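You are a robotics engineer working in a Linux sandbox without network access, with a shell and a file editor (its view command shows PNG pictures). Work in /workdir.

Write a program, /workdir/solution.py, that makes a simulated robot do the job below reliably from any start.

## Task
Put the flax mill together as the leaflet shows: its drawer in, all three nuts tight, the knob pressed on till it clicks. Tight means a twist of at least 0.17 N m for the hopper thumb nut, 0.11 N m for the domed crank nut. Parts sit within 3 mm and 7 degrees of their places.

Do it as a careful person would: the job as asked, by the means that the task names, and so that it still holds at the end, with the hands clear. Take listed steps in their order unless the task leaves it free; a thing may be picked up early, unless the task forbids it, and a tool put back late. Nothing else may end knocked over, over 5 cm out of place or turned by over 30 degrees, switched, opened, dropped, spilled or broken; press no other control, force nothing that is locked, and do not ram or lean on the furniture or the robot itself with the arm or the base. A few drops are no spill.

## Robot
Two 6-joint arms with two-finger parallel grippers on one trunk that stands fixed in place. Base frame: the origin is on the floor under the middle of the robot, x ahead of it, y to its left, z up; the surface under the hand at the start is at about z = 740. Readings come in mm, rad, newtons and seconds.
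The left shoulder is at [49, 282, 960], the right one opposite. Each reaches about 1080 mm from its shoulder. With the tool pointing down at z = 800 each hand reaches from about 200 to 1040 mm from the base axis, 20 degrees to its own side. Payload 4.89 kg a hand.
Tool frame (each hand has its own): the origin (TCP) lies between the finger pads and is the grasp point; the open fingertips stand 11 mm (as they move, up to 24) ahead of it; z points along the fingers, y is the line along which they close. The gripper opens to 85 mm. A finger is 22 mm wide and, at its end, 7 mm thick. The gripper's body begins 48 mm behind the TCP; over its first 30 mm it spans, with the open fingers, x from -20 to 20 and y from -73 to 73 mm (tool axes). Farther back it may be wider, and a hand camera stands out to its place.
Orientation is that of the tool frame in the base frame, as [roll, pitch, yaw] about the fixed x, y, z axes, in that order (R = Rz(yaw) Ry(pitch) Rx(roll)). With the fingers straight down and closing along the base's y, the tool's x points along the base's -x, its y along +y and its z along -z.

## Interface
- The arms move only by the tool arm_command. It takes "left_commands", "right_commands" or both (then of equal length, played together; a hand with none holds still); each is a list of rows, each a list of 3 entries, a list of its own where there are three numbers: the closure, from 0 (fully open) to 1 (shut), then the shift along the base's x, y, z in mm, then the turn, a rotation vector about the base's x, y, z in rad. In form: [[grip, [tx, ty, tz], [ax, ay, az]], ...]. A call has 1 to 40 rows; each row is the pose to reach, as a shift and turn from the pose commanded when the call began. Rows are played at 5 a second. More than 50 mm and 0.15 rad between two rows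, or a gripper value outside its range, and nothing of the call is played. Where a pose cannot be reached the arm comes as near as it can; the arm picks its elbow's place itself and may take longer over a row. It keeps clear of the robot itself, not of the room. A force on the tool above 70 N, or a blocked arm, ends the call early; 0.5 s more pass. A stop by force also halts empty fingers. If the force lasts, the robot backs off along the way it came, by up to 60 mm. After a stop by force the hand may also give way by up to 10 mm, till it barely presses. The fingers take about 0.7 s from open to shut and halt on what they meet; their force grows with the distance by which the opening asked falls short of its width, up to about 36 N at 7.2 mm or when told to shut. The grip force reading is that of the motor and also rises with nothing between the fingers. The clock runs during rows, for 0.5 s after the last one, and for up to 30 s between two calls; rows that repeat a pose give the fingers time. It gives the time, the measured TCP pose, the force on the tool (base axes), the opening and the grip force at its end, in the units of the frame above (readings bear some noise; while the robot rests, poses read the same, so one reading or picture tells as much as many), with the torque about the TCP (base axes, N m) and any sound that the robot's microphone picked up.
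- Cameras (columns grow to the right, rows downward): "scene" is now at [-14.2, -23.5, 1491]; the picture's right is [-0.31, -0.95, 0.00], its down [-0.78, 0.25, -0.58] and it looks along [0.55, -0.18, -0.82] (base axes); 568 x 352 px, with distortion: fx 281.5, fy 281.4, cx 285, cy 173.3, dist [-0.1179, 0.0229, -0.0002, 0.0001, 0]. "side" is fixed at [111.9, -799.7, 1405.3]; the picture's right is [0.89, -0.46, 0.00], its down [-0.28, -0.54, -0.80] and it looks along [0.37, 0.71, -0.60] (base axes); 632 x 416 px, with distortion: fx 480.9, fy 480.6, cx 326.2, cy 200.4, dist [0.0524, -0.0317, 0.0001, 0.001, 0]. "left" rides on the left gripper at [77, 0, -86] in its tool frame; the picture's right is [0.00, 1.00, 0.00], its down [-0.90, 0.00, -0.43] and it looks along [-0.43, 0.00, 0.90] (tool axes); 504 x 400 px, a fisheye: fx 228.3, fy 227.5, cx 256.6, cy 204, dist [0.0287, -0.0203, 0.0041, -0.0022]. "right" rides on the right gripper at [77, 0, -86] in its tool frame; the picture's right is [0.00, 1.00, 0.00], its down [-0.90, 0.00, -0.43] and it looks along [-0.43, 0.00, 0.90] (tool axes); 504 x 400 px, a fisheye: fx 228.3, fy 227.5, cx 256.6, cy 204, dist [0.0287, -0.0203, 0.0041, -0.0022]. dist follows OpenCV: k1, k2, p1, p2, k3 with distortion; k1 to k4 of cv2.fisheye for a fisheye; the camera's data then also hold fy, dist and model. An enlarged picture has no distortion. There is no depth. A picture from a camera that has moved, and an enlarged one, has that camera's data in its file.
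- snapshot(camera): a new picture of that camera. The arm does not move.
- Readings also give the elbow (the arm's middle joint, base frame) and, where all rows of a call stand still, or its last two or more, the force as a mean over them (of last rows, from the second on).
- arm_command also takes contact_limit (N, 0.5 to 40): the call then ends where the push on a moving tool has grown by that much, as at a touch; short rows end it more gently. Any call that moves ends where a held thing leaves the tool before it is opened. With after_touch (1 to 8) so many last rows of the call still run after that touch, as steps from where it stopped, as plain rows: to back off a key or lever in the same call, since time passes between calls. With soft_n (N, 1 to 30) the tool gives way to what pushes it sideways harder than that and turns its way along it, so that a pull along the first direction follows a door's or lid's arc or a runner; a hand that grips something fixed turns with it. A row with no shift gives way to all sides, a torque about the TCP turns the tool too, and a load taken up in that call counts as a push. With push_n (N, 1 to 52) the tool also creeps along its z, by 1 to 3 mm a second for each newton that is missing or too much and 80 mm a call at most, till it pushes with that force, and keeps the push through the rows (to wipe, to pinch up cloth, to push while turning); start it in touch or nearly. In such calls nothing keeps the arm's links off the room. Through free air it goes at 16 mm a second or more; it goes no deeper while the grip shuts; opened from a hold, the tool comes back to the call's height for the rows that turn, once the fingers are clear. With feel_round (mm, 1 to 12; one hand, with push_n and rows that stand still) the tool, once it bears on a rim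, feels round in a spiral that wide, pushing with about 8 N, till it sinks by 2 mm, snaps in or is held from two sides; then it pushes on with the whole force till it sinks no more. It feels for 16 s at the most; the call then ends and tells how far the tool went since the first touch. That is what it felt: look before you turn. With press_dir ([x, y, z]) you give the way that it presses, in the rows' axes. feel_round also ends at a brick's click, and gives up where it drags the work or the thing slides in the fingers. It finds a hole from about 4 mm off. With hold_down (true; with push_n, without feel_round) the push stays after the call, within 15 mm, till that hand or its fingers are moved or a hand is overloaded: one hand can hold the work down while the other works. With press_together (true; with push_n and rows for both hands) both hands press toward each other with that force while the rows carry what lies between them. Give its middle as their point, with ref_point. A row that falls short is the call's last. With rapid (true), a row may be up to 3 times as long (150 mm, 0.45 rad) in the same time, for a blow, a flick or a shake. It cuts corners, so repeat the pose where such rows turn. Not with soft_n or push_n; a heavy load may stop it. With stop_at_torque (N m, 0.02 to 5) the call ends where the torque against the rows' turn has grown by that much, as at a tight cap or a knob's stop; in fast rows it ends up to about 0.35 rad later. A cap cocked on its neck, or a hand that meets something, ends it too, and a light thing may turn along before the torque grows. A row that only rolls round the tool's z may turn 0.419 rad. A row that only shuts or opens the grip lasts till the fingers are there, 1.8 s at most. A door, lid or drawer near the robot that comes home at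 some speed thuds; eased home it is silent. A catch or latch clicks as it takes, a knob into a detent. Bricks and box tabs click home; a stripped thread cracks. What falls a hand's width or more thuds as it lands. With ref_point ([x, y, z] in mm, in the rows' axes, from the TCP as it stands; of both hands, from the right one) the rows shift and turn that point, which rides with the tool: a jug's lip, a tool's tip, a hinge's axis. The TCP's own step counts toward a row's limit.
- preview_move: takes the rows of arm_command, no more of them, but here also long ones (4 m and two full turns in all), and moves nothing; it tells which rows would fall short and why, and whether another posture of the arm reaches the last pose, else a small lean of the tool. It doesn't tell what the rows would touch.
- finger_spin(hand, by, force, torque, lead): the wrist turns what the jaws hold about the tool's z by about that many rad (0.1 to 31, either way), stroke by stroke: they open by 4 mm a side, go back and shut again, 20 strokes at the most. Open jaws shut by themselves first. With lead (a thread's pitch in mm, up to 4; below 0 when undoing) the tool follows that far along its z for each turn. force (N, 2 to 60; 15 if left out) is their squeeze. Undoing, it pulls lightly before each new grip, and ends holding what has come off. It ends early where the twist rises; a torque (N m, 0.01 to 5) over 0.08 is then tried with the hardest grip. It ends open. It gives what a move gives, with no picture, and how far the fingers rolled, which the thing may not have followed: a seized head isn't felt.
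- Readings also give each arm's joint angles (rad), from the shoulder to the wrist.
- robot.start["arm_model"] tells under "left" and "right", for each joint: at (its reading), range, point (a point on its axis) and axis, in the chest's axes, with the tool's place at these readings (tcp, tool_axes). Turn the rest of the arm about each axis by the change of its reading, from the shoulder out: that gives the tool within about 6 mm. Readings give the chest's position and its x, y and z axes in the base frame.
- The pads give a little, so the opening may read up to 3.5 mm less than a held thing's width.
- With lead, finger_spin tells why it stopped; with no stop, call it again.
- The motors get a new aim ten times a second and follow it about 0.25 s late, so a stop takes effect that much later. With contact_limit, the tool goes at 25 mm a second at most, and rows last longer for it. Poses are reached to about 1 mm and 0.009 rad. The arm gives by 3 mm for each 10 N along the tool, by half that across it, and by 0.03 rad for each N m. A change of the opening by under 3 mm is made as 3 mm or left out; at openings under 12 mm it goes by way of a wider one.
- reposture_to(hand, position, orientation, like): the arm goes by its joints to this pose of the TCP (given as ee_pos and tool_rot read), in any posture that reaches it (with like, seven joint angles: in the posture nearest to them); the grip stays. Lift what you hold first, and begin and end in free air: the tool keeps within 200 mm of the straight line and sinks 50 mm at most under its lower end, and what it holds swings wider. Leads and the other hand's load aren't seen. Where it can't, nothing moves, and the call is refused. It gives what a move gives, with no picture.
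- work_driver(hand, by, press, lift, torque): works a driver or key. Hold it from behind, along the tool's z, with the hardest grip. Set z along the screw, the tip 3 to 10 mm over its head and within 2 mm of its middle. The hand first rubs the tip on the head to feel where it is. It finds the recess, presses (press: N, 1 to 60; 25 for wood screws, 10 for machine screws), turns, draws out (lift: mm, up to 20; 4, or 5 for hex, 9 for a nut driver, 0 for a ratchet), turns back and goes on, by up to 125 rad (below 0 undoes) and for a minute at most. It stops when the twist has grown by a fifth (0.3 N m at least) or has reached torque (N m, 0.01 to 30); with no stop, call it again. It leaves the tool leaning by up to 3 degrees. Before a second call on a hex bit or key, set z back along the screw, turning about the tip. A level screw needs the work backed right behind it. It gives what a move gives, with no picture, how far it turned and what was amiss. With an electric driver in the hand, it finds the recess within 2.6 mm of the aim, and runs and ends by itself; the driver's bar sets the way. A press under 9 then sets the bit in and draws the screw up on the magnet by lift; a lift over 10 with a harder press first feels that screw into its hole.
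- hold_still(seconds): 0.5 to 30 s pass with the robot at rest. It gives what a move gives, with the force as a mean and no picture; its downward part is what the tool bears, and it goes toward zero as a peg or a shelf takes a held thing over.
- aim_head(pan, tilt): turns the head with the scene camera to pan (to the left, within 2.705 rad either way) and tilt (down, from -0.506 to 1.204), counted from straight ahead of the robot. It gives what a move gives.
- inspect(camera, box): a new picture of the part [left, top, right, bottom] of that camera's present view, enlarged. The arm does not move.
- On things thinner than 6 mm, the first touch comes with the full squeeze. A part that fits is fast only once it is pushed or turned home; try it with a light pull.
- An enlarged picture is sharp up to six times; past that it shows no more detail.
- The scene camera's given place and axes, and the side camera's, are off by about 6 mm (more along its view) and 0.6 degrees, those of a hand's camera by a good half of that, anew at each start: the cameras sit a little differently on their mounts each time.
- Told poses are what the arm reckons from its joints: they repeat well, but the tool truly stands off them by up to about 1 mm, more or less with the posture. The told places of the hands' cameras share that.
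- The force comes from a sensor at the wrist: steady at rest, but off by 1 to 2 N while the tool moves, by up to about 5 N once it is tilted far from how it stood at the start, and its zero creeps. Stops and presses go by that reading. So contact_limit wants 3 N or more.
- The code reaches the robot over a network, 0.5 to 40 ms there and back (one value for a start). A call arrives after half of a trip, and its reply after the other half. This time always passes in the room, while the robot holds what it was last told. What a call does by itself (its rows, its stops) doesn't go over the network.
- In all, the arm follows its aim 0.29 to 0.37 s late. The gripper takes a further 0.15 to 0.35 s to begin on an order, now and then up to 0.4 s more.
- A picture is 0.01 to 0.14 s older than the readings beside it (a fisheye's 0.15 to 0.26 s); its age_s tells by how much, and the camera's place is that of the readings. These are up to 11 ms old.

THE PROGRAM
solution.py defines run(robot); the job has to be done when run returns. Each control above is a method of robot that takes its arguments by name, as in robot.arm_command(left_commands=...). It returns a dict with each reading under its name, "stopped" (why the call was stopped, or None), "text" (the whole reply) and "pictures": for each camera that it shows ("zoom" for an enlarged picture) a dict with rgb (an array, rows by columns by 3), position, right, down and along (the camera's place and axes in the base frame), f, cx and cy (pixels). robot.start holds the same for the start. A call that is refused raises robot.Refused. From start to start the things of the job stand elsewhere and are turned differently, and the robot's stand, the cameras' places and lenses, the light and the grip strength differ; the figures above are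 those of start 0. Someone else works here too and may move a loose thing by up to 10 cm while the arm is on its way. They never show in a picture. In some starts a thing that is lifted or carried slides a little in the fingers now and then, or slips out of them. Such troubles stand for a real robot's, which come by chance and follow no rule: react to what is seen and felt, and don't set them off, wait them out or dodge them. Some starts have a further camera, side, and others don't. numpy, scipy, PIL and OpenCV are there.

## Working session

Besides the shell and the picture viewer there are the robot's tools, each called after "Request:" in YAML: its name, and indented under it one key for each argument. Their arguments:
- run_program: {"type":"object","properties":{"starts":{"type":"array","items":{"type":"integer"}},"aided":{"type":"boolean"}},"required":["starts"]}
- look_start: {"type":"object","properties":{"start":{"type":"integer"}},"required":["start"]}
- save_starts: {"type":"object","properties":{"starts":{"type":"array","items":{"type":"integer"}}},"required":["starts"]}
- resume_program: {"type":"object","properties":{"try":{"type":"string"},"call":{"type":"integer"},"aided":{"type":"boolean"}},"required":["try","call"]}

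Start 0 reads:
clock: 0.0
left_ee_pos: [693.5, 234.4, 1019.9]
left_tool_rot: [-3.142, 0.0, 3.14]
left_ft_force: [0.0, 0.0, 0.0]
left_torque: [0.0, 0.0, 0.0]
left_opening: 85.2
left_grasp_force: 0.0
left_joint angles: [0.08, 0.398, 0.0, 1.403, 1.803, 1.571, 0.08]
left_elbow: [224.0, 400.1, 1352.1]
right_ee_pos: [493.1, -337.4, 1092.1]
right_tool_rot: [3.141, 0.0, 3.14]
right_ft_force: [0.0, 0.0, 0.0]
right_torque: [0.0, 0.0, 0.0]
right_opening: 85.2
right_grasp_force: 0.1
right_joint angles: [-0.12, -0.164, 0.0, 1.85, 1.686, 1.571, -0.119]
right_elbow: [-8.0, -404.9, 1378.9]
chest position: [0.1, 0.0, 960.0]
chest axes: [[1.0, 0.0, 0.0], [0.0, 1.0, 0.0], [0.0, 0.0, 1.0]]
head pan, tilt: [-0.316, 0.958]
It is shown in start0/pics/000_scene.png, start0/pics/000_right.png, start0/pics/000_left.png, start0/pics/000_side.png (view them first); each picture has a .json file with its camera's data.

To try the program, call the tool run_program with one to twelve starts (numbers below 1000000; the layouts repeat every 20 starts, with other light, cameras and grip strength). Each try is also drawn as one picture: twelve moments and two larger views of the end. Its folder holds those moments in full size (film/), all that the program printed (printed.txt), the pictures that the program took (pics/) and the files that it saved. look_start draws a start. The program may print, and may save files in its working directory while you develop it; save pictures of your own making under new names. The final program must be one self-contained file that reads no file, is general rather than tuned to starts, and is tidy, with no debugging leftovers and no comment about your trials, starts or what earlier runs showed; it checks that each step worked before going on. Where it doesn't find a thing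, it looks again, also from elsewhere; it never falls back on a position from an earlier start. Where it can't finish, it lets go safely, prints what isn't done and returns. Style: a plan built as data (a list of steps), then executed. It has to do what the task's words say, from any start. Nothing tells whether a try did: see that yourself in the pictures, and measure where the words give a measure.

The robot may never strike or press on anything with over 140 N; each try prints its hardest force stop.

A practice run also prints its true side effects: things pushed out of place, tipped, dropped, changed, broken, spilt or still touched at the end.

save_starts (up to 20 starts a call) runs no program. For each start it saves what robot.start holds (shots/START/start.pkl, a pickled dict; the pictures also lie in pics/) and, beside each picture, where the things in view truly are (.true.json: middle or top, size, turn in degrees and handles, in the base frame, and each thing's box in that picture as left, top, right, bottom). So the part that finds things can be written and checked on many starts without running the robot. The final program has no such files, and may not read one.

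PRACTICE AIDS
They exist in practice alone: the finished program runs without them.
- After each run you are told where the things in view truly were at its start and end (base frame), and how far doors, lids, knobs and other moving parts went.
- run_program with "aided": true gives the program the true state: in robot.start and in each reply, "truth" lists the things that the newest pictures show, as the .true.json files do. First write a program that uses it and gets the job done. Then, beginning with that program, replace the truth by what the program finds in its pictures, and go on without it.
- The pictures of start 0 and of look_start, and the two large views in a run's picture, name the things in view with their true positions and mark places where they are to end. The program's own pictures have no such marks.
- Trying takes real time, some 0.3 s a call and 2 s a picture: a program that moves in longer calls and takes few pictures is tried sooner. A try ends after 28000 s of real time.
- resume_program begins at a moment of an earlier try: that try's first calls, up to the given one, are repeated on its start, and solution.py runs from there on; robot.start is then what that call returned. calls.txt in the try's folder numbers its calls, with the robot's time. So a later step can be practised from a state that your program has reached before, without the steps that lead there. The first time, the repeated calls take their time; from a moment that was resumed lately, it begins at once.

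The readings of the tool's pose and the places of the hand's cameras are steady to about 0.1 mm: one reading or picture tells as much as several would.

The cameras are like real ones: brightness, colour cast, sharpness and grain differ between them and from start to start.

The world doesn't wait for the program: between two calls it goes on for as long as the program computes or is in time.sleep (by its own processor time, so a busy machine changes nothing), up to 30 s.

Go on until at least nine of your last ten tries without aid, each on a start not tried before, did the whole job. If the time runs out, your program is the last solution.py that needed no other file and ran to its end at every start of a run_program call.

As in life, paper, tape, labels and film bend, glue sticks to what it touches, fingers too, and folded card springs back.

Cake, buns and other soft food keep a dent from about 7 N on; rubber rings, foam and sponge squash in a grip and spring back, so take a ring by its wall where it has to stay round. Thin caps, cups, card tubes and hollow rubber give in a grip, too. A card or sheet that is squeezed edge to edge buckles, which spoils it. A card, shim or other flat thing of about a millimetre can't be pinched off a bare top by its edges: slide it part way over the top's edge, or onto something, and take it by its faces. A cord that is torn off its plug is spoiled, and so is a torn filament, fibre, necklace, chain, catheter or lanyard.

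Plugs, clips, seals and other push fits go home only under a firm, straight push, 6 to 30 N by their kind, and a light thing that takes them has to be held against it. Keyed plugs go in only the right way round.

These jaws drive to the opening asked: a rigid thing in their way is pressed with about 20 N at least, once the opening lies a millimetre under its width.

```bash
cd /workdir; ls -laR . | head -50; cat start0/pics/*.json; nproc; free -g; python3 -c "import cv2, scipy, numpy; print(cv2.__version__, scipy.__version__, numpy.__version__)"
```

```text
.:
total 16
drwxr-xr-x  4 agent agent 4096 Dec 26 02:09 .
drwxr-xr-x 22 root  root  4096 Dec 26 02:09 ..
drwxr-xr-x  2 agent agent 4096 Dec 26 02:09 pics
drwxr-xr-x  3 agent agent 4096 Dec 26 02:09 start0

./pics:
total 8
drwxr-xr-x 2 agent agent 4096 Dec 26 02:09 .
drwxr-xr-x 4 agent agent 4096 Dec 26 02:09 ..

./start0:
total 12
drwxr-xr-x 3 agent agent 4096 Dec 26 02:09 .
drwxr-xr-x 4 agent agent 4096 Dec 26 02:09 ..
drwxr-xr-x 2 agent agent 4096 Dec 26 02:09 pics

./start0/pics:
total 1264
drwxr-xr-x 2 agent agent   4096 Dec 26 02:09 .
drwxr-xr-x 3 agent agent   4096 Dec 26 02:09 ..
-rw-r--r-- 1 agent agent    269 Jan  1  1970 000_left.json
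-rw-r--r-- 1 agent agent 296909 Jan  1  1970 000_left.png
-rw-r--r-- 1 agent agent    273 Jan  1  1970 000_right.json
-rw-r--r-- 1 agent agent 291445 Jan  1  1970 000_right.png
-rw-r--r-- 1 agent agent    275 Jan  1  1970 000_scene.json
-rw-r--r-- 1 agent agent 296986 Jan  1  1970 000_scene.png
-rw-r--r-- 1 agent agent    273 Jan  1  1970 000_side.json
-rw-r--r-- 1 agent agent 373051 Jan  1  1970 000_side.png
{"position": [617.4, 235.0, 1107.1], "right": [0.0013, 1.0, -0.0], "down": [0.9027, -0.0011, 0.4303], "along": [0.4303, -0.0005, -0.9027], "f": 228.3, "cx": 256.6, "cy": 204.0, "fy": 227.5, "dist": [0.0287, -0.0203, 0.0041, -0.0022], "model": "fisheye", "age_s": 0.202}{"position": [416.4, -337.7, 1179.2], "right": [0.0016, 1.0, -0.0007], "down": [0.9033, -0.0012, 0.4291], "along": [0.4291, -0.0013, -0.9033], "f": 228.3, "cx": 256.6, "cy": 204.0, "fy": 227.5, "dist": [0.0287, -0.0203, 0.0041, -0.0022], "model": "fisheye", "age_s": 0.212}{"position": [-14.2, -23.5, 1491.0], "right": [-0.3106, -0.9505, 0.0], "down": [-0.7773, 0.254, -0.5756], "along": [0.5471, -0.1788, -0.8177], "f": 281.5, "cx": 285.0, "cy": 173.3, "fy": 281.4, "dist": [-0.1179, 0.0229, -0.0002, 0.0001, 0], "model": "radial", "age_s": 0.093}{"position": [111.9, -799.7, 1405.3], "right": [0.8869, -0.4619, 0.0], "down": [-0.2791, -0.5359, -0.7968], "along": [0.368, 0.7067, -0.6043], "f": 480.9, "cx": 326.2, "cy": 200.4, "fy": 480.6, "dist": [0.0524, -0.0317, 0.0001, 0.001, 0], "model": "radial", "age_s": 0.077}2
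               total        used        free      shared  buff/cache   available
Mem:               3           0           3           0           0           3
Swap:              0           0           0
4.12.0 1.16.1 2.3.5
```

View /workdir/start0/pics/000_scene.png

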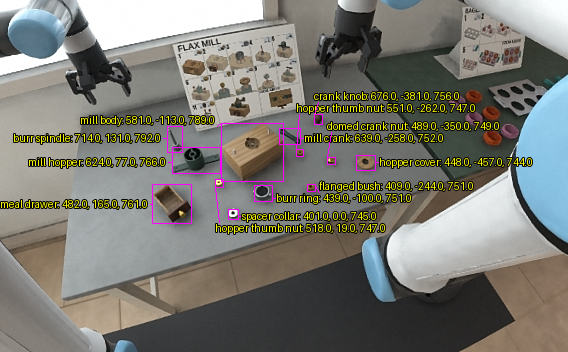

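View /workdir/start0/pics/000_right.png

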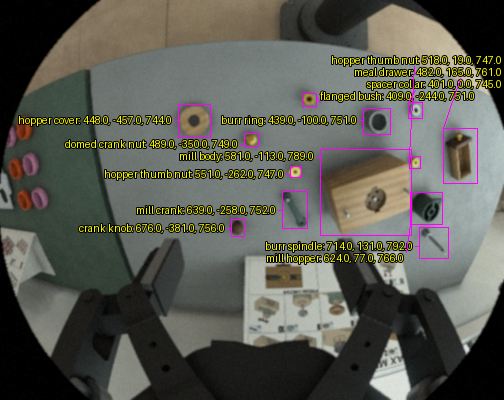

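View /workdir/start0/pics/000_left.png

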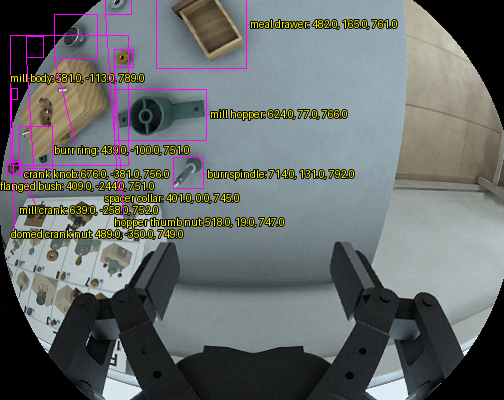

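View /workdir/start0/pics/000_side.png

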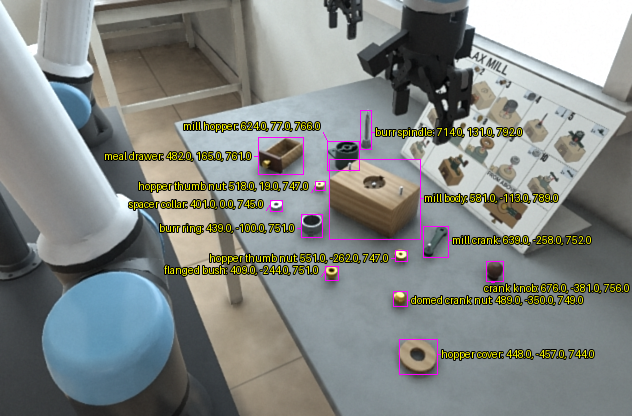

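Request:
save_starts:
  starts: [0,1,2,3,4,5,6,7,8,9,10,11,12,13,14,15,16,17,18,19]

```text
shots/0: start.pkl, pics/000_scene.true.json, pics/000_right.true.json, pics/000_left.true.json, pics/000_side.true.json
shots/1: start.pkl, pics/000_scene.true.json, pics/000_right.true.json, pics/000_left.true.json, pics/000_side.true.json
shots/2: start.pkl, pics/000_scene.true.json, pics/000_right.true.json, pics/000_left.true.json, pics/000_side.true.json
shots/3: start.pkl, pics/000_scene.true.json, pics/000_right.true.json, pics/000_left.true.json, pics/000_side.true.json
shots/4: start.pkl, pics/000_scene.true.json, pics/000_right.true.json, pics/000_left.true.json, pics/000_side.true.json
shots/5: start.pkl, pics/000_scene.true.json, pics/000_right.true.json, pics/000_left.true.json, pics/000_side.true.json
shots/6: start.pkl, pics/000_scene.true.json, pics/000_right.true.json, pics/000_left.true.json, pics/000_side.true.json
shots/7: start.pkl, pics/000_scene.true.json, pics/000_right.true.json, pics/000_left.true.json, pics/000_side.true.json
shots/8: start.pkl, pics/000_scene.true.json, pics/000_right.true.json, pics/000_left.true.json, pics/000_side.true.json
shots/9: start.pkl, pics/000_scene.true.json, pics/000_right.true.json, pics/000_left.true.json, pics/000_side.true.json
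shots/10: start.pkl, pics/000_scene.true.json, pics/000_right.true.json, pics/000_left.true.json, pics/000_side.true.json
shots/11: start.pkl, pics/000_scene.true.json, pics/000_right.true.json, pics/000_left.true.json, pics/000_side.true.json
shots/12: start.pkl, pics/000_scene.true.json, pics/000_right.true.json, pics/000_left.true.json, pics/000_side.true.json
shots/13: start.pkl, pics/000_scene.true.json, pics/000_right.true.json, pics/000_left.true.json, pics/000_side.true.json
shots/14: start.pkl, pics/000_scene.true.json, pics/000_right.true.json, pics/000_left.true.json, pics/000_side.true.json
shots/15: start.pkl, pics/000_scene.true.json, pics/000_right.true.json, pics/000_left.true.json, pics/000_side.true.json
shots/16: start.pkl, pics/000_scene.true.json, pics/000_right.true.json, pics/000_left.true.json, pics/000_side.true.json
shots/17: start.pkl, pics/000_scene.true.json, pics/000_right.true.json, pics/000_left.true.json, pics/000_side.true.json
shots/18: start.pkl, pics/000_scene.true.json, pics/000_right.true.json, pics/000_left.true.json, pics/000_side.true.json
shots/19: start.pkl, pics/000_scene.true.json, pics/000_right.true.json, pics/000_left.true.json, pics/000_side.true.json
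```

```bash
cd /workdir; ls -R shots | head -40; cat shots/0/pics/*scene.true.json
```

```text
shots:
0
1
10
11
12
13
14
15
16
17
18
19
2
3
4
5
6
7
8
9

shots/0:
pics
start.pkl

shots/0/pics:
000_left.json
000_left.png
000_left.true.json
000_right.json
000_right.png
000_right.true.json
000_scene.json
000_scene.png
000_scene.true.json
000_side.json
000_side.png
000_side.true.json

{"time_s": 0.0, "things": [{"name": "mill body", "centre": [581.0, -113.0, 789.0], "size": [164.0, 104.0, 99.0], "yaw": 111.0, "tilt": 0, "foot_top_z": [740.0, 839.0], "box": [221, 123, 283, 181]}, {"name": "burr ring", "centre": [439.0, -100.0, 751.0], "size": [42.0, 55.0, 22.0], "yaw": 149.0, "tilt": 0, "foot_top_z": [740.0, 762.0], "box": [254, 185, 272, 201]}, {"name": "burr spindle", "centre": [714.0, 131.0, 792.0], "size": [27.0, 28.0, 104.0], "yaw": 139.0, "tilt": 0, "foot_top_z": [740.0, 844.0], "box": [167, 126, 182, 152]}, {"name": "mill hopper", "centre": [624.0, 77.0, 766.0], "size": [156.0, 56.0, 52.0], "yaw": -89.0, "tilt": 0, "foot_top_z": [740.0, 792.0], "box": [172, 147, 220, 173]}, {"name": "flanged bush", "centre": [409.0, -244.0, 751.0], "size": [21.0, 21.0, 21.0], "yaw": -62.0, "tilt": 0, "foot_top_z": [740.0, 761.0], "box": [307, 184, 315, 191]}, {"name": "hopper cover", "centre": [448.0, -457.0, 744.0], "size": [56.0, 56.0, 9.0], "yaw": -62.0, "tilt": 0, "foot_top_z": [740.0, 749.0], "box": [356, 155, 375, 170]}, {"name": "spacer collar", "centre": [401.0, 0.0, 745.0], "size": [26.0, 26.0, 11.0], "yaw": 43.0, "tilt": 0, "foot_top_z": [740.0, 751.0], "box": [228, 209, 238, 219]}, {"name": "mill crank", "centre": [639.0, -258.0, 752.0], "size": [91.0, 20.0, 25.0], "yaw": -149.0, "tilt": 0, "foot_top_z": [740.0, 765.0], "box": [279, 128, 300, 144]}, {"name": "meal drawer",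 "centre": [482.0, 165.0, 761.0], "size": [68.0, 120.0, 43.0], "yaw": -62.0, "tilt": 0, "foot_top_z": [740.0, 783.0], "box": [152, 184, 191, 223]}, {"name": "hopper thumb nut", "centre": [518.0, 19.0, 747.0], "size": [22.0, 22.0, 14.0], "yaw": -58.0, "tilt": 0, "foot_top_z": [740.0, 754.0], "box": [215, 179, 223, 187]}, {"name": "hopper thumb nut", "centre": [551.0, -262.0, 747.0], "size": [22.0, 22.0, 14.0], "yaw": -152.0, "tilt": 0, "foot_top_z": [740.0, 754.0], "box": [296, 149, 303, 156]}, {"name": "domed crank nut", "centre": [489.0, -350.0, 749.0], "size": [24.0, 24.0, 18.0], "yaw": -130.0, "tilt": 0, "foot_top_z": [740.0, 758.0], "box": [327, 157, 335, 164]}, {"name": "crank knob", "centre": [676.0, -381.0, 756.0], "size": [28.0, 28.0, 33.0], "yaw": 52.0, "tilt": 0, "foot_top_z": [740.0, 773.0], "box": [314, 114, 322, 124]}]}
```

```bash
cd /workdir; cat > tools_show.py <<'E'
import json,glob,pickle,sys
import numpy as np
for s in range(20):
    th={}
    for f in sorted(glob.glob(f'shots/{s}/pics/*.true.json')):
        for t in json.load(open(f))['things']:
            th[(t['name'],tuple(t['centre']))]=t
    st=pickle.load(open(f'shots/{s}/start.pkl','rb'))
    print('START',s,st['left_ee_pos'],st['right_ee_pos'],list(st['pictures']))
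    for k in sorted(th):
        t=th[k]
        print('   ',t['name'],t['centre'],t['size'],t['yaw'],t['tilt'],t['foot_top_z'],{a:b for a,b in t.items() if a not in('name','centre','size','yaw','tilt','foot_top_z','box')})
E
python3 tools_show.py | head -120; python3 -c "
import pickle
st=pickle.load(open('shots/0/start.pkl','rb'))
for k,v in st.items():
    if k=='pictures':
        for c,p in v.items(): print(c,{a:(b.shape if a=='rgb' else b) for a,b in p.items()})
    else: print(k,v)
"
```

```text
START 0 [693.5, 234.4, 1019.9] [493.1, -337.4, 1092.1] ['scene', 'right', 'left', 'side']
    burr ring [439.0, -100.0, 751.0] [42.0, 55.0, 22.0] 149.0 0 [740.0, 762.0] {}
    burr spindle [714.0, 131.0, 792.0] [27.0, 28.0, 104.0] 139.0 0 [740.0, 844.0] {}
    crank knob [676.0, -381.0, 756.0] [28.0, 28.0, 33.0] 52.0 0 [740.0, 773.0] {}
    domed crank nut [489.0, -350.0, 749.0] [24.0, 24.0, 18.0] -130.0 0 [740.0, 758.0] {}
    flanged bush [409.0, -244.0, 751.0] [21.0, 21.0, 21.0] -62.0 0 [740.0, 761.0] {}
    hopper cover [448.0, -457.0, 744.0] [56.0, 56.0, 9.0] -62.0 0 [740.0, 749.0] {}
    hopper thumb nut [518.0, 19.0, 747.0] [22.0, 22.0, 14.0] -58.0 0 [740.0, 754.0] {}
    hopper thumb nut [551.0, -262.0, 747.0] [22.0, 22.0, 14.0] -152.0 0 [740.0, 754.0] {}
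    meal drawer [482.0, 165.0, 761.0] [68.0, 120.0, 43.0] -62.0 0 [740.0, 783.0] {}
    mill body [581.0, -113.0, 789.0] [164.0, 104.0, 99.0] 111.0 0 [740.0, 839.0] {}
    mill crank [639.0, -258.0, 752.0] [91.0, 20.0, 25.0] -149.0 0 [740.0, 765.0] {}
    mill hopper [624.0, 77.0, 766.0] [156.0, 56.0, 52.0] -89.0 0 [740.0, 792.0] {}
    spacer collar [401.0, 0.0, 745.0] [26.0, 26.0, 11.0] 43.0 0 [740.0, 751.0] {}
START 1 [579.7, 306.6, 1037.7] [527.1, -191.3, 1031.8] ['scene', 'right', 'left', 'side']
    burr ring [670.0, 185.0, 751.0] [42.0, 55.0, 22.0] -139.0 0 [740.0, 762.0] {}
    burr spindle [336.0, 88.0, 792.0] [27.0, 28.0, 104.0] -121.0 0 [740.0, 844.0] {}
    crank knob [480.0, -143.0, 756.0] [28.0, 28.0, 33.0] 58.0 0 [740.0, 773.0] {}
    domed crank nut [463.0, -85.0, 749.0] [24.0, 24.0, 18.0] -130.0 0 [740.0, 758.0] {}
    flanged bush [668.0, -143.0, 751.0] [21.0, 21.0, 21.0] -117.0 0 [740.0, 761.0] {}
    hopper cover [380.0, -94.0, 744.0] [56.0, 56.0, 9.0] 114.0 0 [740.0, 749.0] {}
    hopper thumb nut [664.0, -97.0, 747.0] [22.0, 22.0, 14.0] 57.0 0 [740.0, 754.0] {}
    hopper thumb nut [674.0, -29.0, 747.0] [22.0, 22.0, 14.0] -19.0 0 [740.0, 754.0] {}
    leaflet [842.0, 40.0, 873.0] [420.0, 193.0, 265.0] -88.0 0 [740.0, 1005.0] {}
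    meal drawer [439.0, 302.0, 761.0] [68.0, 120.0, 43.0] 94.0 0 [740.0, 783.0] {}
    mill body [515.0, 80.0, 789.0] [164.0, 104.0, 99.0] -29.0 0 [740.0, 839.0] {}
    mill crank [549.0, -68.0, 752.0] [91.0, 20.0, 25.0] 175.0 0 [740.0, 765.0] {}
    mill hopper [617.0, 332.0, 766.0] [156.0, 56.0, 52.0] -65.0 0 [740.0, 792.0] {}
    spacer collar [526.0, -264.0, 745.0] [26.0, 26.0, 11.0] -103.0 0 [740.0, 751.0] {}
START 2 [514.3, 222.5, 1090.8] [534.1, -169.1, 1081.4] ['scene', 'right', 'left', 'side']
    burr ring [342.0, 68.0, 751.0] [42.0, 55.0, 22.0] 4.0 0 [740.0, 762.0] {}
    burr spindle [323.0, 243.0, 792.0] [27.0, 28.0, 104.0] -47.0 0 [740.0, 844.0] {}
    crank knob [407.0, -2.0, 756.0] [28.0, 28.0, 33.0] -78.0 0 [740.0, 773.0] {}
    domed crank nut [361.0, -38.0, 749.0] [24.0, 24.0, 18.0] -177.0 0 [740.0, 758.0] {}
    flanged bush [370.0, -117.0, 751.0] [21.0, 21.0, 21.0] 85.0 0 [740.0, 761.0] {}
    hopper cover [592.0, -298.0, 744.0] [56.0, 56.0, 9.0] -55.0 0 [740.0, 749.0] {}
    hopper thumb nut [382.0, -393.0, 747.0] [22.0, 22.0, 14.0] 95.0 0 [740.0, 754.0] {}
    hopper thumb nut [391.0, -234.0, 747.0] [22.0, 22.0, 14.0] 118.0 0 [740.0, 754.0] {}
    leaflet [767.0, -179.0, 873.0] [420.0, 193.0, 265.0] -93.0 0 [740.0, 1005.0] {}
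    meal drawer [403.0, 237.0, 761.0] [68.0, 120.0, 43.0] 179.0 0 [740.0, 783.0] {}
    mill body [542.0, -43.0, 789.0] [164.0, 104.0, 99.0] -101.0 0 [740.0, 839.0] {}
    mill crank [333.0, -293.0, 752.0] [91.0, 20.0, 25.0] 96.0 0 [740.0, 765.0] {}
    mill hopper [558.0, 248.0, 766.0] [156.0, 56.0, 52.0] 116.0 0 [740.0, 792.0] {}
    spacer collar [416.0, 120.0, 745.0] [26.0, 26.0, 11.0] 174.0 0 [740.0, 751.0] {}
START 3 [556.9, 61.3, 1029.3] [583.2, -456.6, 1115.6] ['scene', 'right', 'left', 'side']
    burr ring [377.0, -25.0, 751.0] [42.0, 55.0, 22.0] -154.0 0 [740.0, 762.0] {}
    burr spindle [679.0, -52.0, 792.0] [27.0, 28.0, 104.0] 14.0 0 [740.0, 844.0] {}
    crank knob [596.0, -311.0, 756.0] [28.0, 28.0, 33.0] 165.0 0 [740.0, 773.0] {}
    domed crank nut [545.0, -233.0, 749.0] [24.0, 24.0, 18.0] 1.0 0 [740.0, 758.0] {}
    flanged bush [504.0, -216.0, 751.0] [21.0, 21.0, 21.0] 20.0 0 [740.0, 761.0] {}
    hopper cover [388.0, -147.0, 744.0] [56.0, 56.0, 9.0] -82.0 0 [740.0, 749.0] {}
    hopper thumb nut [623.0, -258.0, 747.0] [22.0, 22.0, 14.0] 70.0 0 [740.0, 754.0] {}
    hopper thumb nut [679.0, -178.0, 747.0] [22.0, 22.0, 14.0] 75.0 0 [740.0, 754.0] {}
    leaflet [850.0, -72.0, 873.0] [420.0, 193.0, 265.0] -87.0 0 [740.0, 1005.0] {}
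    meal drawer [460.0, 212.0, 761.0] [68.0, 120.0, 43.0] -176.0 0 [740.0, 783.0] {}
    mill body [584.0, -66.0, 789.0] [164.0, 104.0, 99.0] -98.0 0 [740.0, 839.0] {}
    mill crank [381.0, -348.0, 752.0] [91.0, 20.0, 25.0] 85.0 0 [740.0, 765.0] {}
    mill hopper [616.0, 140.0, 766.0] [156.0, 56.0, 52.0] -110.0 0 [740.0, 792.0] {}
    spacer collar [513.0, -338.0, 745.0] [26.0, 26.0, 11.0] 176.0 0 [740.0, 751.0] {}
START 4 [668.2, 276.4, 1063.6] [600.1, -282.3, 1101.2] ['scene', 'right', 'left', 'side']
    burr ring [271.0, 37.0, 751.0] [42.0, 55.0, 22.0] 92.0 0 [740.0, 762.0] {}
    burr spindle [331.0, 264.0, 792.0] [27.0, 28.0, 104.0] 44.0 0 [740.0, 844.0] {}
    crank knob [420.0, 34.0, 756.0] [28.0, 28.0, 33.0] 9.0 0 [740.0, 773.0] {}
    domed crank nut [519.0, -28.0, 749.0] [24.0, 24.0, 18.0] -71.0 0 [740.0, 758.0] {}
    flanged bush [330.0, -165.0, 751.0] [21.0, 21.0, 21.0] 112.0 0 [740.0, 761.0] {}
    hopper cover [252.0, -78.0, 744.0] [56.0, 56.0, 9.0] 170.0 0 [740.0, 749.0] {}
    hopper thumb nut [335.0, -300.0, 747.0] [22.0, 22.0, 14.0] 101.0 0 [740.0, 754.0] {}
    hopper thumb nut [568.0, -297.0, 747.0] [22.0, 22.0, 14.0] -41.0 0 [740.0, 754.0] {}
    leaflet [738.0, -28.0, 873.0] [420.0, 193.0, 265.0] -95.0 0 [740.0, 1005.0] {}
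    meal drawer [537.0, 56.0, 761.0] [68.0, 120.0, 43.0] 109.0 0 [740.0, 783.0] {}
    mill body [499.0, -182.0, 789.0] [164.0, 104.0, 99.0] -173.0 0 [740.0, 839.0] {}
    mill crank [320.0, -52.0, 752.0] [91.0, 20.0, 25.0] -78.0 0 [740.0, 765.0] {}
    mill hopper [461.0, 294.0, 766.0] [156.0, 56.0, 52.0] -130.0 0 [740.0, 792.0] {}
    spacer collar [279.0, 105.0, 745.0] [26.0, 26.0, 11.0] -167.0 0 [740.0, 751.0] {}
START 5 [577.8, 162.5, 1044.4] [578.3, -210.6, 1063.9] ['scene', 'right', 'left', 'side']
    burr ring [247.0, 317.0, 751.0] [42.0, 55.0, 22.0] -12.0 0 [740.0, 762.0] {}
    burr spindle [406.0, 326.0, 792.0] [27.0, 28.0, 104.0] 88.0 0 [740.0, 844.0] {}
    crank knob [455.0, -139.0, 756.0] [28.0, 28.0, 33.0] 135.0 0 [740.0, 773.0] {}
    domed crank nut [550.0, -72.0, 749.0] [24.0, 24.0, 18.0] -52.0 0 [740.0, 758.0] {}
    flanged bush [242.0, -311.0, 751.0] [21.0, 21.0, 21.0] 17.0 0 [740.0, 761.0] {}
    hopper cover [390.0, -228.0, 744.0] [56.0, 56.0, 9.0] -29.0 0 [740.0, 749.0] {}
    hopper thumb nut [289.0, -271.0, 747.0] [22.0, 22.0, 14.0] 104.0 0 [740.0, 754.0] {}
    hopper thumb nut [550.0, -196.0, 747.0] [22.0, 22.0, 14.0] -49.0 0 [740.0, 754.0] {}
    leaflet [723.0, 121.0, 873.0] [420.0, 193.0, 265.0] -99.0 0 [740.0, 1005.0] {}
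    meal drawer [282.0, 169.0, 761.0] [68.0, 120.0, 43.0] -171.0 0 [740.0, 783.0] {}
    mill body [323.0, -27.0, 789.0] [164.0, 104.0, 99.0] 155.0 0 [740.0, 839.0] {}
    mill crank [473.0, -32.0, 752.0] [91.0, 20.0, 25.0] 61.0 0 [740.0, 765.0] {}
    mill hopper [501.0, 284.0, 766.0] [156.0, 56.0, 52.0] 87.0 0 [740.0, 792.0] {}
    spacer collar [453.0, 80.0, 745.0] [26.0, 26.0, 11.0] 9.0 0 [740.0, 751.0] {}
START 6 [541.8, 142.1, 1073.3] [598.6, -352.0, 1053.9] ['scene', 'right', 'left', 'side']
    burr ring [313.0, -123.0, 751.0] [42.0, 55.0, 22.0] 76.0 0 [740.0, 762.0] {}
    burr spindle [397.0, -164.0, 792.0] [27.0, 28.0, 104.0] -65.0 0 [740.0, 844.0] {}
    crank knob [343.0, -56.0, 756.0] [28.0, 28.0, 33.0] -155.0 0 [740.0, 773.0] {}
    domed crank nut [431.0, -305.0, 749.0] [24.0, 24.0, 18.0] -124.0 0 [740.0, 758.0] {}
    flanged bush [403.0, -86.0, 751.0] [21.0, 21.0, 21.0] 132.0 0 [740.0, 761.0] {}
    hopper cover [544.0, -340.0, 744.0] [56.0, 56.0, 9.0] 157.0 0 [740.0, 749.0] {}
    hopper thumb nut [282.0, -194.0, 747.0] [22.0, 22.0, 14.0] -24.0 0 [740.0, 754.0] {}
    hopper thumb nut [488.0, -438.0, 747.0] [22.0, 22.0, 14.0] -144.0 0 [740.0, 754.0] {}
    leaflet [812.0, 5.0, 873.0] [420.0, 193.0, 265.0] -88.0 0 [740.0, 1005.0] {}
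    meal drawer [380.0, 320.0, 761.0] [68.0, 120.0, 43.0] 105.0 0 [740.0, 783.0] {}
    mill body [539.0, -86.0, 789.0] [164.0, 104.0, 99.0] 11.0 0 [740.0, 839.0] {}
    mill crank [689.0, -294.0, 752.0] [91.0, 20.0, 25.0] -64.0 0 [740.0, 765.0] {}
    mill hopper [633.0, 191.0, 766.0] [156.0, 56.0, 52.0] -97.0 0 [740.0, 792.0] {}
    spacer collar [407.0, -224.0, 745.0] [26.0, 26.0, 11.0] -70.0 0 [740.0, 751.0] {}
START 7 [617.7, 142.7, 1071.9] [563.5, -312.7, 1092.7] ['scene', 'right', 'left', 'side']
    burr ring [260.0, 188.0, 751.0] [42.0, 55.0, 22.0] 162.0 0 [740.0, 762.0] {}
    burr spindle [369.0, 39.0, 792.0] [27.0, 28.0, 104.0] -159.0 0 [740.0, 844.0] {}
    crank knob [344.0, -17.0, 756.0] [28.0, 28.0, 33.0] -156.0 0 [740.0, 773.0] {}
    domed crank nut [477.0, -176.0, 749.0] [24.0, 24.0, 18.0] 35.0 0 [740.0, 758.0] {}
    flanged bush [363.0, -255.0, 751.0] [21.0, 21.0, 21.0] -13.0 0 [740.0, 761.0] {}
    hopper cover [451.0, -302.0, 744.0] [56.0, 56.0, 9.0] 7.0 0 [740.0, 749.0] {}
    hopper thumb nut [371.0, -151.0, 747.0] [22.0, 22.0, 14.0] -29.0 0 [740.0, 754.0] {}
    hopper thumb nut [520.0, 137.0, 747.0] [22.0, 22.0, 14.0] -15.0 0 [740.0, 754.0] {}
    leaflet [743.0, 64.0, 873.0] [420.0, 193.0, 265.0] -91.0 0 [740.0, 1005.0] {}
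    meal drawer [273.0, 366.0, 761.0] [68.0, 120.0, 43.0] -175.0 0 [740.0, 783.0] {}
    mill body [514.0, -50.0, 789.0] [164.0, 104.0, 99.0] 95.0 0 [740.0, 839.0] {}
    mill crank [548.0, 210.0, 752.0] [91.0, 20.0, 25.0] -48.0 0 [740.0, 765.0] {}
    mill hopper [425.0, 181.0, 766.0] [156.0, 56.0, 52.0] -99.0 0 [740.0, 792.0] {}
    spacer collar [254.0, -192.0, 745.0] [26.0, 26.0, 11.0] 88.0 0 [740.0, 751.0] {}
START 8 [551.7, 98.6, 1107.2] [534.7, -322.7, 1047.0] ['scene', 'right', 'left', 'side']
stopped None
text clock: 0.0
left_ee_pos: [693.5, 234.4, 1019.9]
left_tool_rot: [-3.142, 0.0, 3.14]
left_ft_force: [0.0, 0.0, 0.0]
left_torque: [0.0, 0.0, 0.0]
left_opening: 85.2
left_grasp_force: 0.0
left_joint angles: [0.08, 0.398, 0.0, 1.403, 1.803, 1.571, 0.08]
left_elbow: [224.0, 400.1, 1352.1]
right_ee_pos: [493.1, -337.4, 1092.1]
right_tool_rot: [3.141, 0.0, 3.14]
right_ft_force: [0.0, 0.0, 0.0]
right_torque: [0.0, 0.0, 0.0]
right_opening: 85.2
right_grasp_force: 0.1
right_joint angles: [-0.12, -0.164, 0.0, 1.85, 1.686, 1.571, -0.119]
right_elbow: [-8.0, -404.9, 1378.9]
chest position: [0.1, 0.0, 960.0]
chest axes: [[1.0, 0.0, 0.0], [0.0, 1.0, 0.0], [0.0, 0.0, 1.0]]
head pan, tilt: [-0.316, 0.958]
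clock 0.0
left_ee_pos [693.5, 234.4, 1019.9]
left_tool_rot [-3.142, 0.0, 3.14]
left_ft_force [0.0, 0.0, 0.0]
left_torque [0.0, 0.0, 0.0]
left_opening 85.2
left_grasp_force 0.0
left_joint angles [0.08, 0.398, 0.0, 1.403, 1.803, 1.571, 0.08]
left_elbow [224.0, 400.1, 1352.1]
right_ee_pos [493.1, -337.4, 1092.1]
right_tool_rot [3.141, 0.0, 3.14]
right_ft_force [0.0, 0.0, 0.0]
right_torque [0.0, 0.0, 0.0]
right_opening 85.2
right_grasp_force 0.1
right_joint angles [-0.12, -0.164, 0.0, 1.85, 1.686, 1.571, -0.119]
right_elbow [-8.0, -404.9, 1378.9]
chest position [0.1, 0.0, 960.0]
chest axes [[1.0, 0.0, 0.0], [0.0, 1.0, 0.0], [0.0, 0.0, 1.0]]
head pan, tilt [-0.316, 0.958]
scene {'position': array([ -14.2,  -23.5, 1491. ]), 'right': array([-0.3106, -0.9505,  0.    ]), 'down': array([-0.7773,  0.254 , -0.5756]), 'along': array([ 0.5471, -0.1788, -0.8177]), 'f': 281.5, 'cx': 285.0, 'cy': 173.3, 'fy': 281.4, 'dist': array([-1.179e-01,  2.290e-02, -2.000e-04,  1.000e-04,  0.000e+00]), 'model': 'radial', 'age_s': 0.093, 'rgb': (352, 568, 3)}
right {'position': array([ 416.4, -337.7, 1179.2]), 'right': array([ 1.6e-03,  1.0e+00, -7.0e-04]), 'down': array([ 0.9033, -0.0012,  0.4291]), 'along': array([ 0.4291, -0.0013, -0.9033]), 'f': 228.3, 'cx': 256.6, 'cy': 204.0, 'fy': 227.5, 'dist': array([ 0.0287, -0.0203,  0.0041, -0.0022]), 'model': 'fisheye', 'age_s': 0.212, 'rgb': (400, 504, 3)}
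left {'position': array([ 617.4,  235. , 1107.1]), 'right': array([ 0.0013,  1.    , -0.    ]), 'down': array([ 0.9027, -0.0011,  0.4303]), 'along': array([ 4.303e-01, -5.000e-04, -9.027e-01]), 'f': 228.3, 'cx': 256.6, 'cy': 204.0, 'fy': 227.5, 'dist': array([ 0.0287, -0.0203,  0.0041, -0.0022]), 'model': 'fisheye', 'age_s': 0.202, 'rgb': (400, 504, 3)}
side {'position': array([ 111.9, -799.7, 1405.3]), 'right': array([ 0.8869, -0.4619,  0.    ]), 'down': array([-0.2791, -0.5359, -0.7968]), 'along': array([ 0.368 ,  0.7067, -0.6043]), 'f': 480.9, 'cx': 326.2, 'cy': 200.4, 'fy': 480.6, 'dist': array([ 0.0524, -0.0317,  0.0001,  0.001 ,  0.    ]), 'model': 'radial', 'age_s': 0.077, 'rgb': (416, 632, 3)}
arm_model {'left': {'at': [0.08081, 0.39828, 0.0, 1.40394, 1.80275, 1.57167, 0.07994], 'range': [[-2.96706, 2.96706], [-1.65806, 1.95477], [0.0, 0.0], [0.03491, 2.86234], [-1.15192, 4.76475], [-2.96706, 2.96706], [-3.05433, 3.05433]], 'point': [[60.0, 420.0, 0.0], [48.9, 282.4, 0.0], [48.9, 282.4, 0.0], [223.7, 399.7, 391.7], [604.0, 368.9, 301.8], [593.8, 242.3, 301.8], [693.5, 234.3, 201.9]], 'axis': [[0.0, 0.0, -1.0], [0.0807, 0.9967, 0.0], [0.0, 0.0, 0.0], [0.0807, 0.9967, 0.0], [-0.0807, -0.9967, 0.0], [0.9967, -0.0807, 0.0006], [-0.0007, -0.0007, 1.0]], 'slides': [False, False, False, False, False, False, False], 'tcp': [693.6, 234.4, 59.9], 'tool_axes': [[-1.0, 0.001, -0.0007], [0.001, 1.0, 0.0007], [0.0007, 0.0007, -1.0]]}, 'right': {'at': [-0.12025, -0.16336, 0.0, 1.84935, 1.68512, 1.5708, -0.11903], 'range': [[-2.96706, 2.96706], [-1.65806, 1.95477], [0.0, 0.0], [0.03491, 2.86234], [-1.15192, 4.76475], [-2.96706, 2.96706], [-3.05433, 3.05433]], 'point': [[60.0, -420.0, 0.0], [76.6, -283.0, 0.0], [76.6, -283.0, 0.0], [-7.8, -404.8, 419.3], [378.8, -451.5, 374.3], [394.0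, -325.4, 374.3], [493.2, -337.4, 274.3]], 'axis': [[0.0, 0.0, 1.0], [0.12, 0.9928, 0.0], [0.0, 0.0, 0.0], [0.12, 0.9928, 0.0], [-0.12, -0.9928, 0.0], [-0.9928, 0.12, 0.0007], [-0.0007, 0.0001, -1.0]], 'slides': [False, False, False, False, False, False, False], 'tcp': [493.1, -337.4, 132.2], 'tool_axes': [[-1.0, 0.0011, 0.0007], [0.0011, 1.0, 0.0001], [-0.0007, 0.0001, -1.0]]}}Traceback (most recent call last):
  File "/workdir/tools_show.py", line 12, in <module>
    print('   ',t['name'],t['centre'],t['size'],t['yaw'],t['tilt'],t['foot_top_z'],{a:b for a,b in t.items() if a not in('name','centre','size','yaw','tilt','foot_top_z','box')})
    ~~~~~^^^^^^^^^^^^^^^^^^^^^^^^^^^^^^^^^^^^^^^^^^^^^^^^^^^^^^^^^^^^^^^^^^^^^^^^^^^^^^^^^^^^^^^^^^^^^^^^^^^^^^^^^^^^^^^^^^^^^^^^^^^^^^^^^^^^^^^^^^^^^^^^^^^^^^^^^^^^^^^^^^^^^^^^^
BrokenPipeError: [Errno 32] Broken pipe
```

```bash
cd /workdir; python3 -c "
from PIL import Image
W,H=568,352
for part in range(2):
    im=Image.new('RGB',(W*3,H*4))
    for i in range(10):
        s=part*10+i
        im.paste(Image.open(f'shots/{s}/pics/000_scene.png'),((i%3)*W,(i//3)*H))
    im.save(f'pics/mont{part}.png')
"
```

```text
(no output)
```

View /workdir/pics/mont0.png

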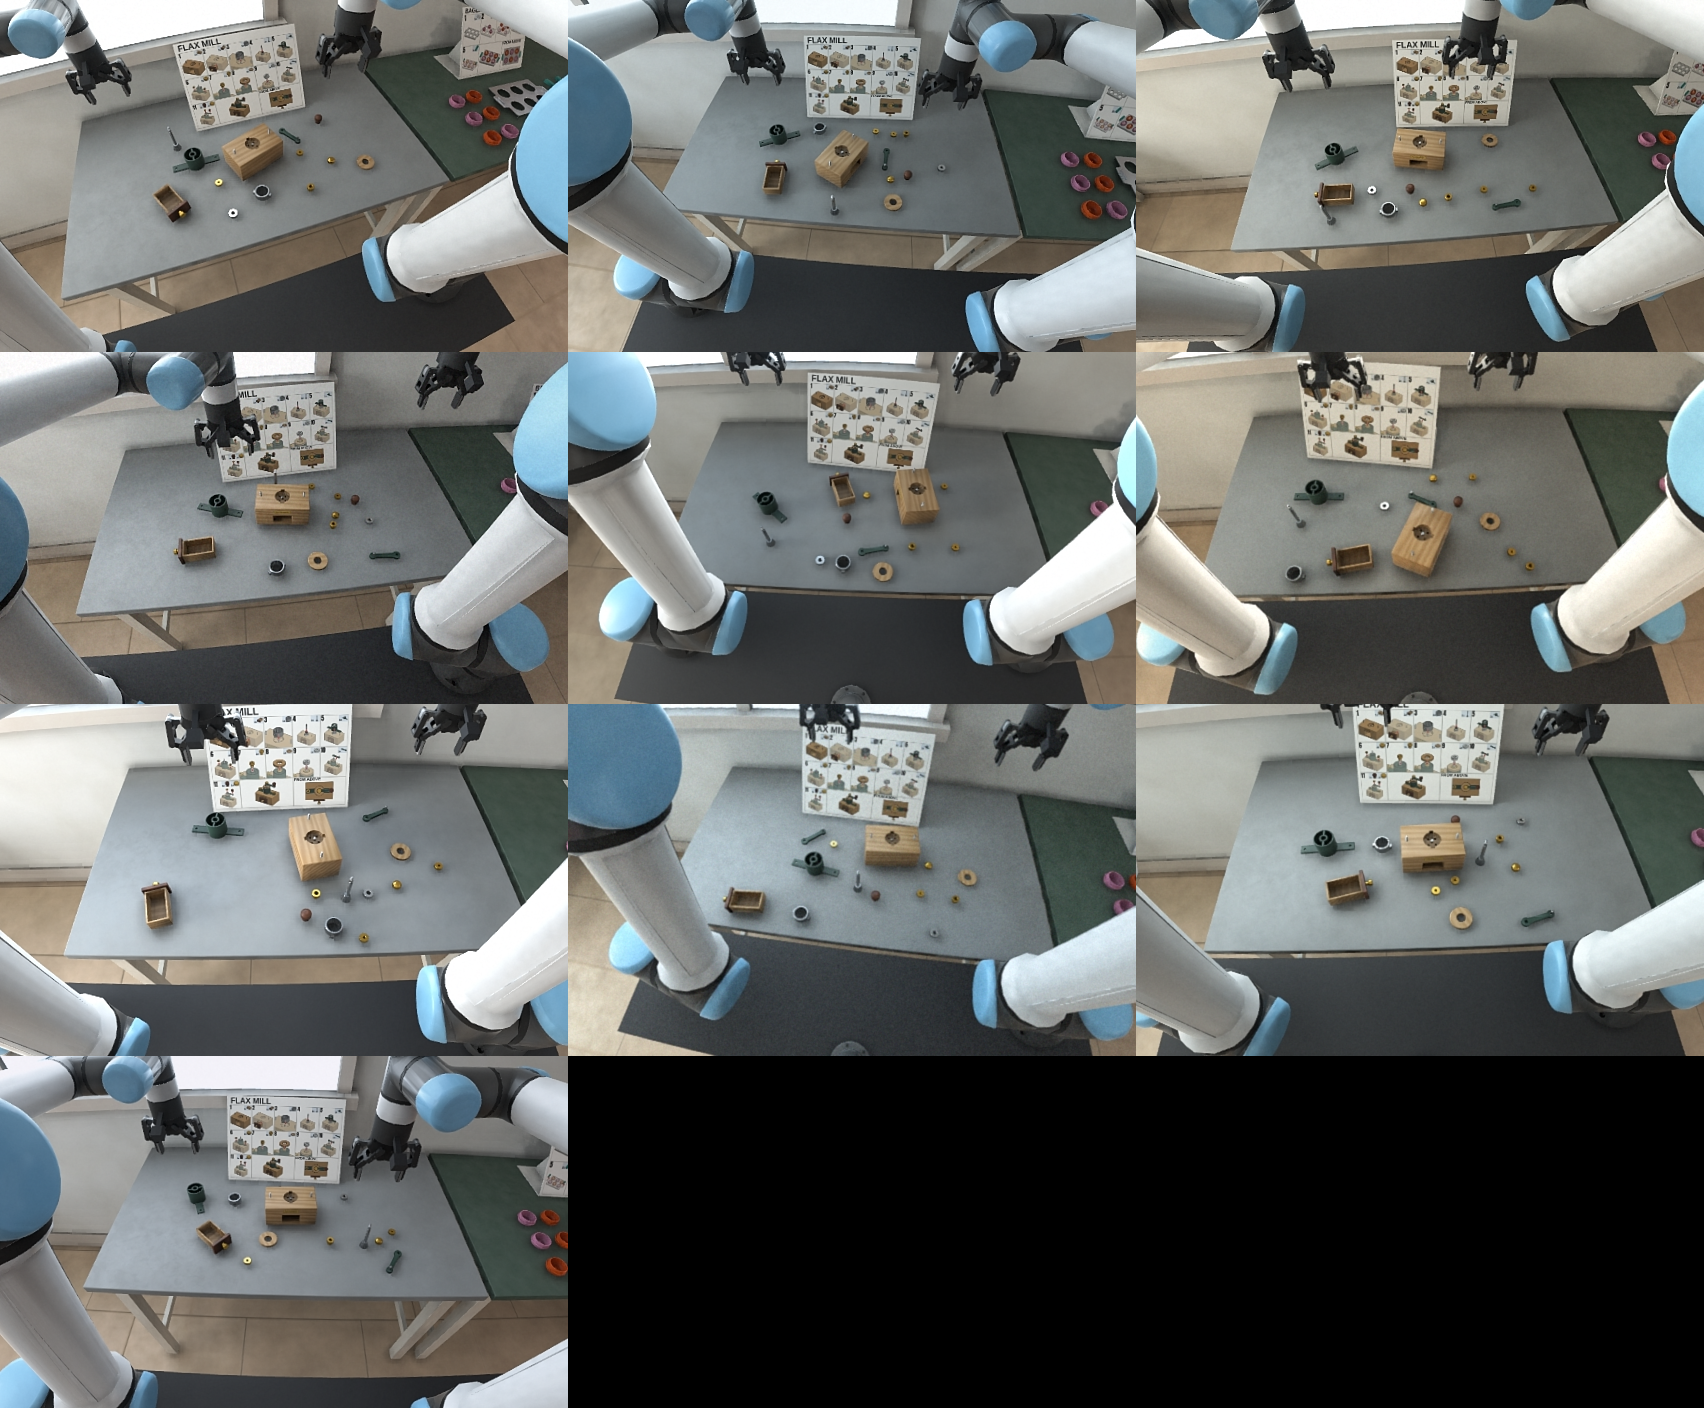

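View /workdir/pics/mont1.png

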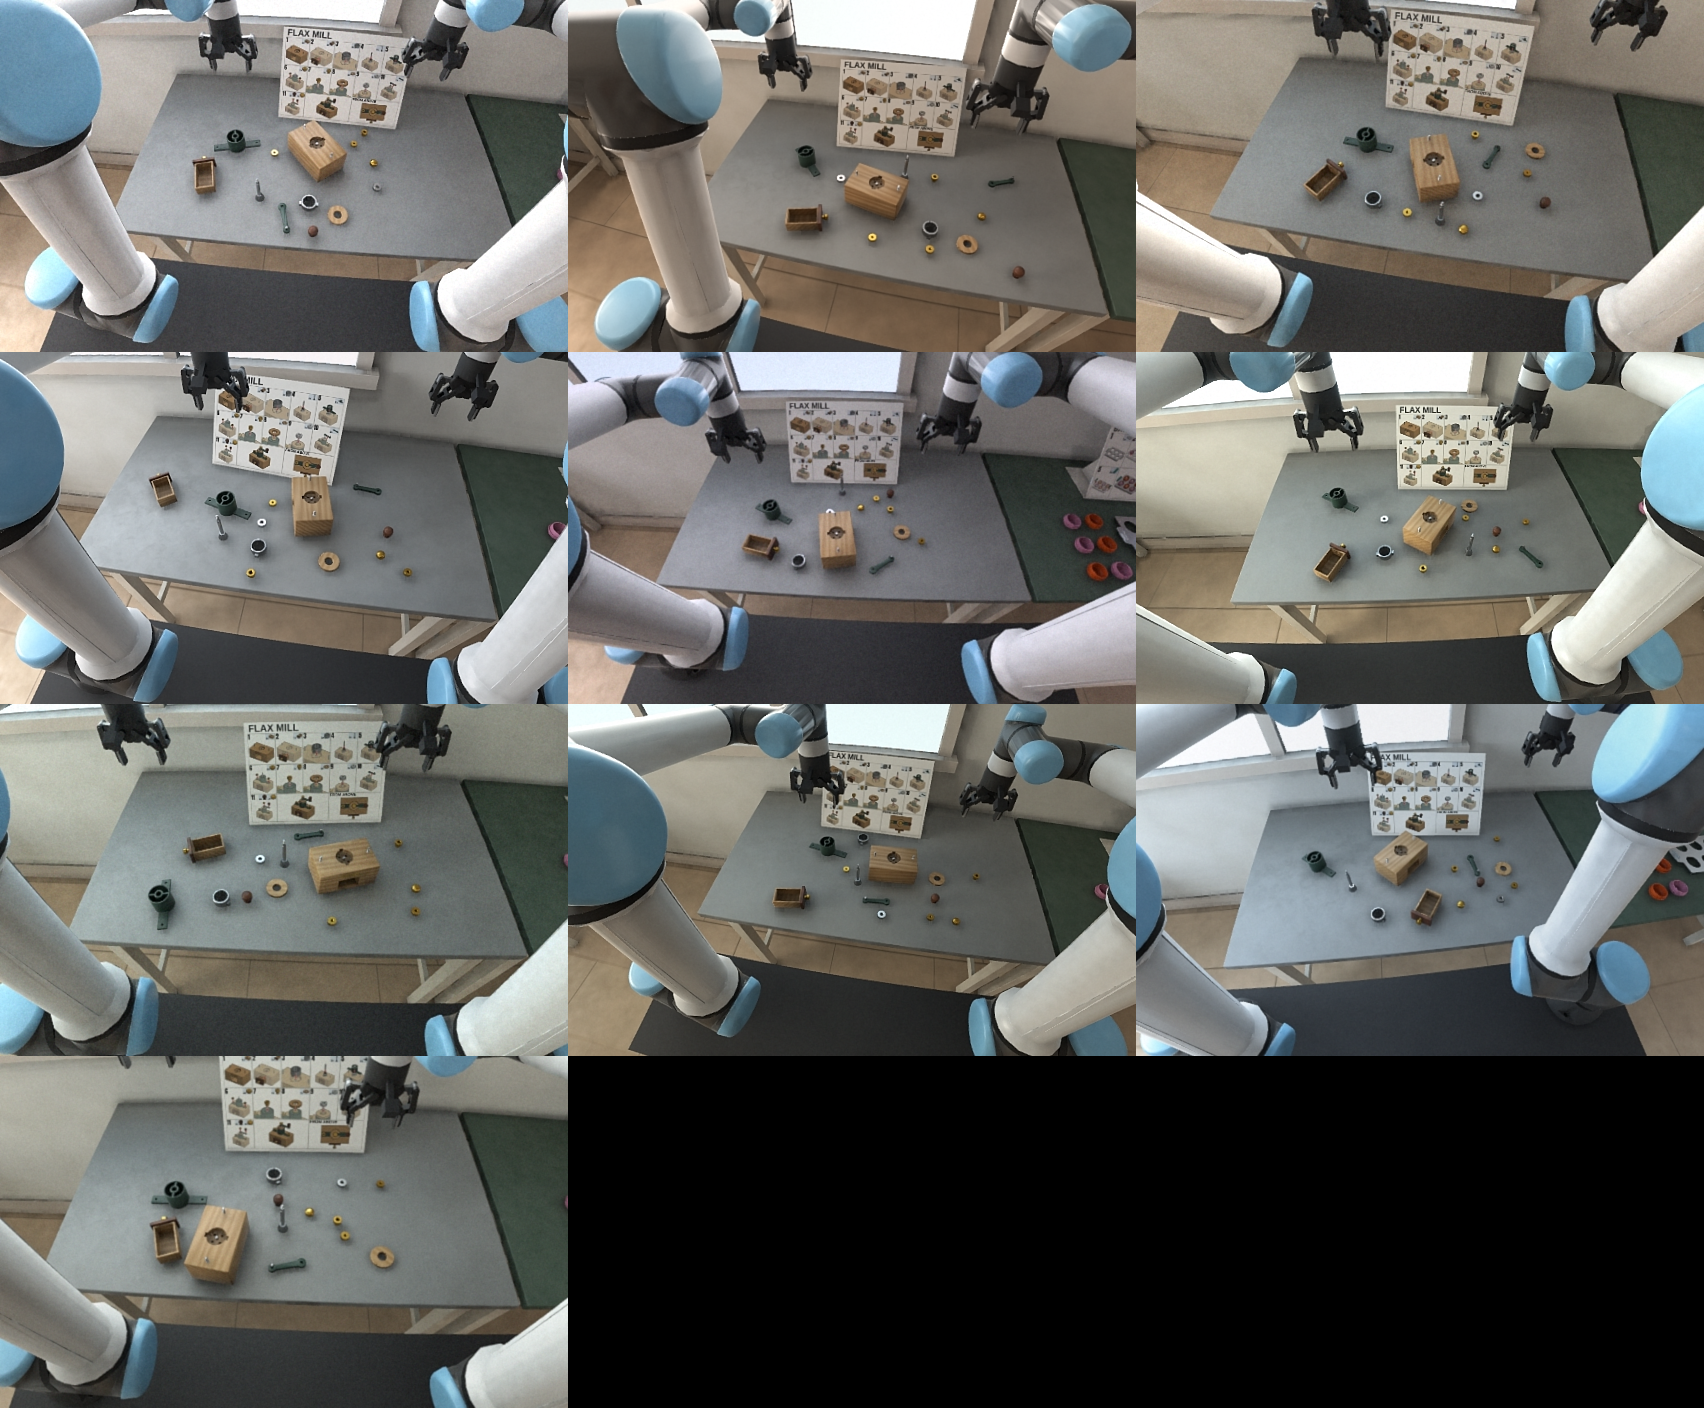

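```bash
cd /workdir; cat > solution.py <<'E'
import numpy as np
from PIL import Image
def run(robot):
    print(robot.start.keys())
    print(robot.start.get('truth'))
    r=robot.inspect(camera='scene',box=[230,30,360,125])
    Image.fromarray(r['pictures']['zoom']['rgb']).save('leaf_all.png')
    print({k:(v.shape if k=='rgb' else v) for k,v in r['pictures']['zoom'].items()})
    print(r['text'])
    for i,b in enumerate([[232,33,297,80],[290,33,355,80],[232,75,297,122],[290,75,355,122]]):
        r=robot.inspect(camera='scene',box=b)
        Image.fromarray(r['pictures']['zoom']['rgb']).save(f'leaf_{i}.png')
    r=robot.hold_still(seconds=0.5)
    print(r['text']); print(r.keys())
E
```

```text
(no output)
```

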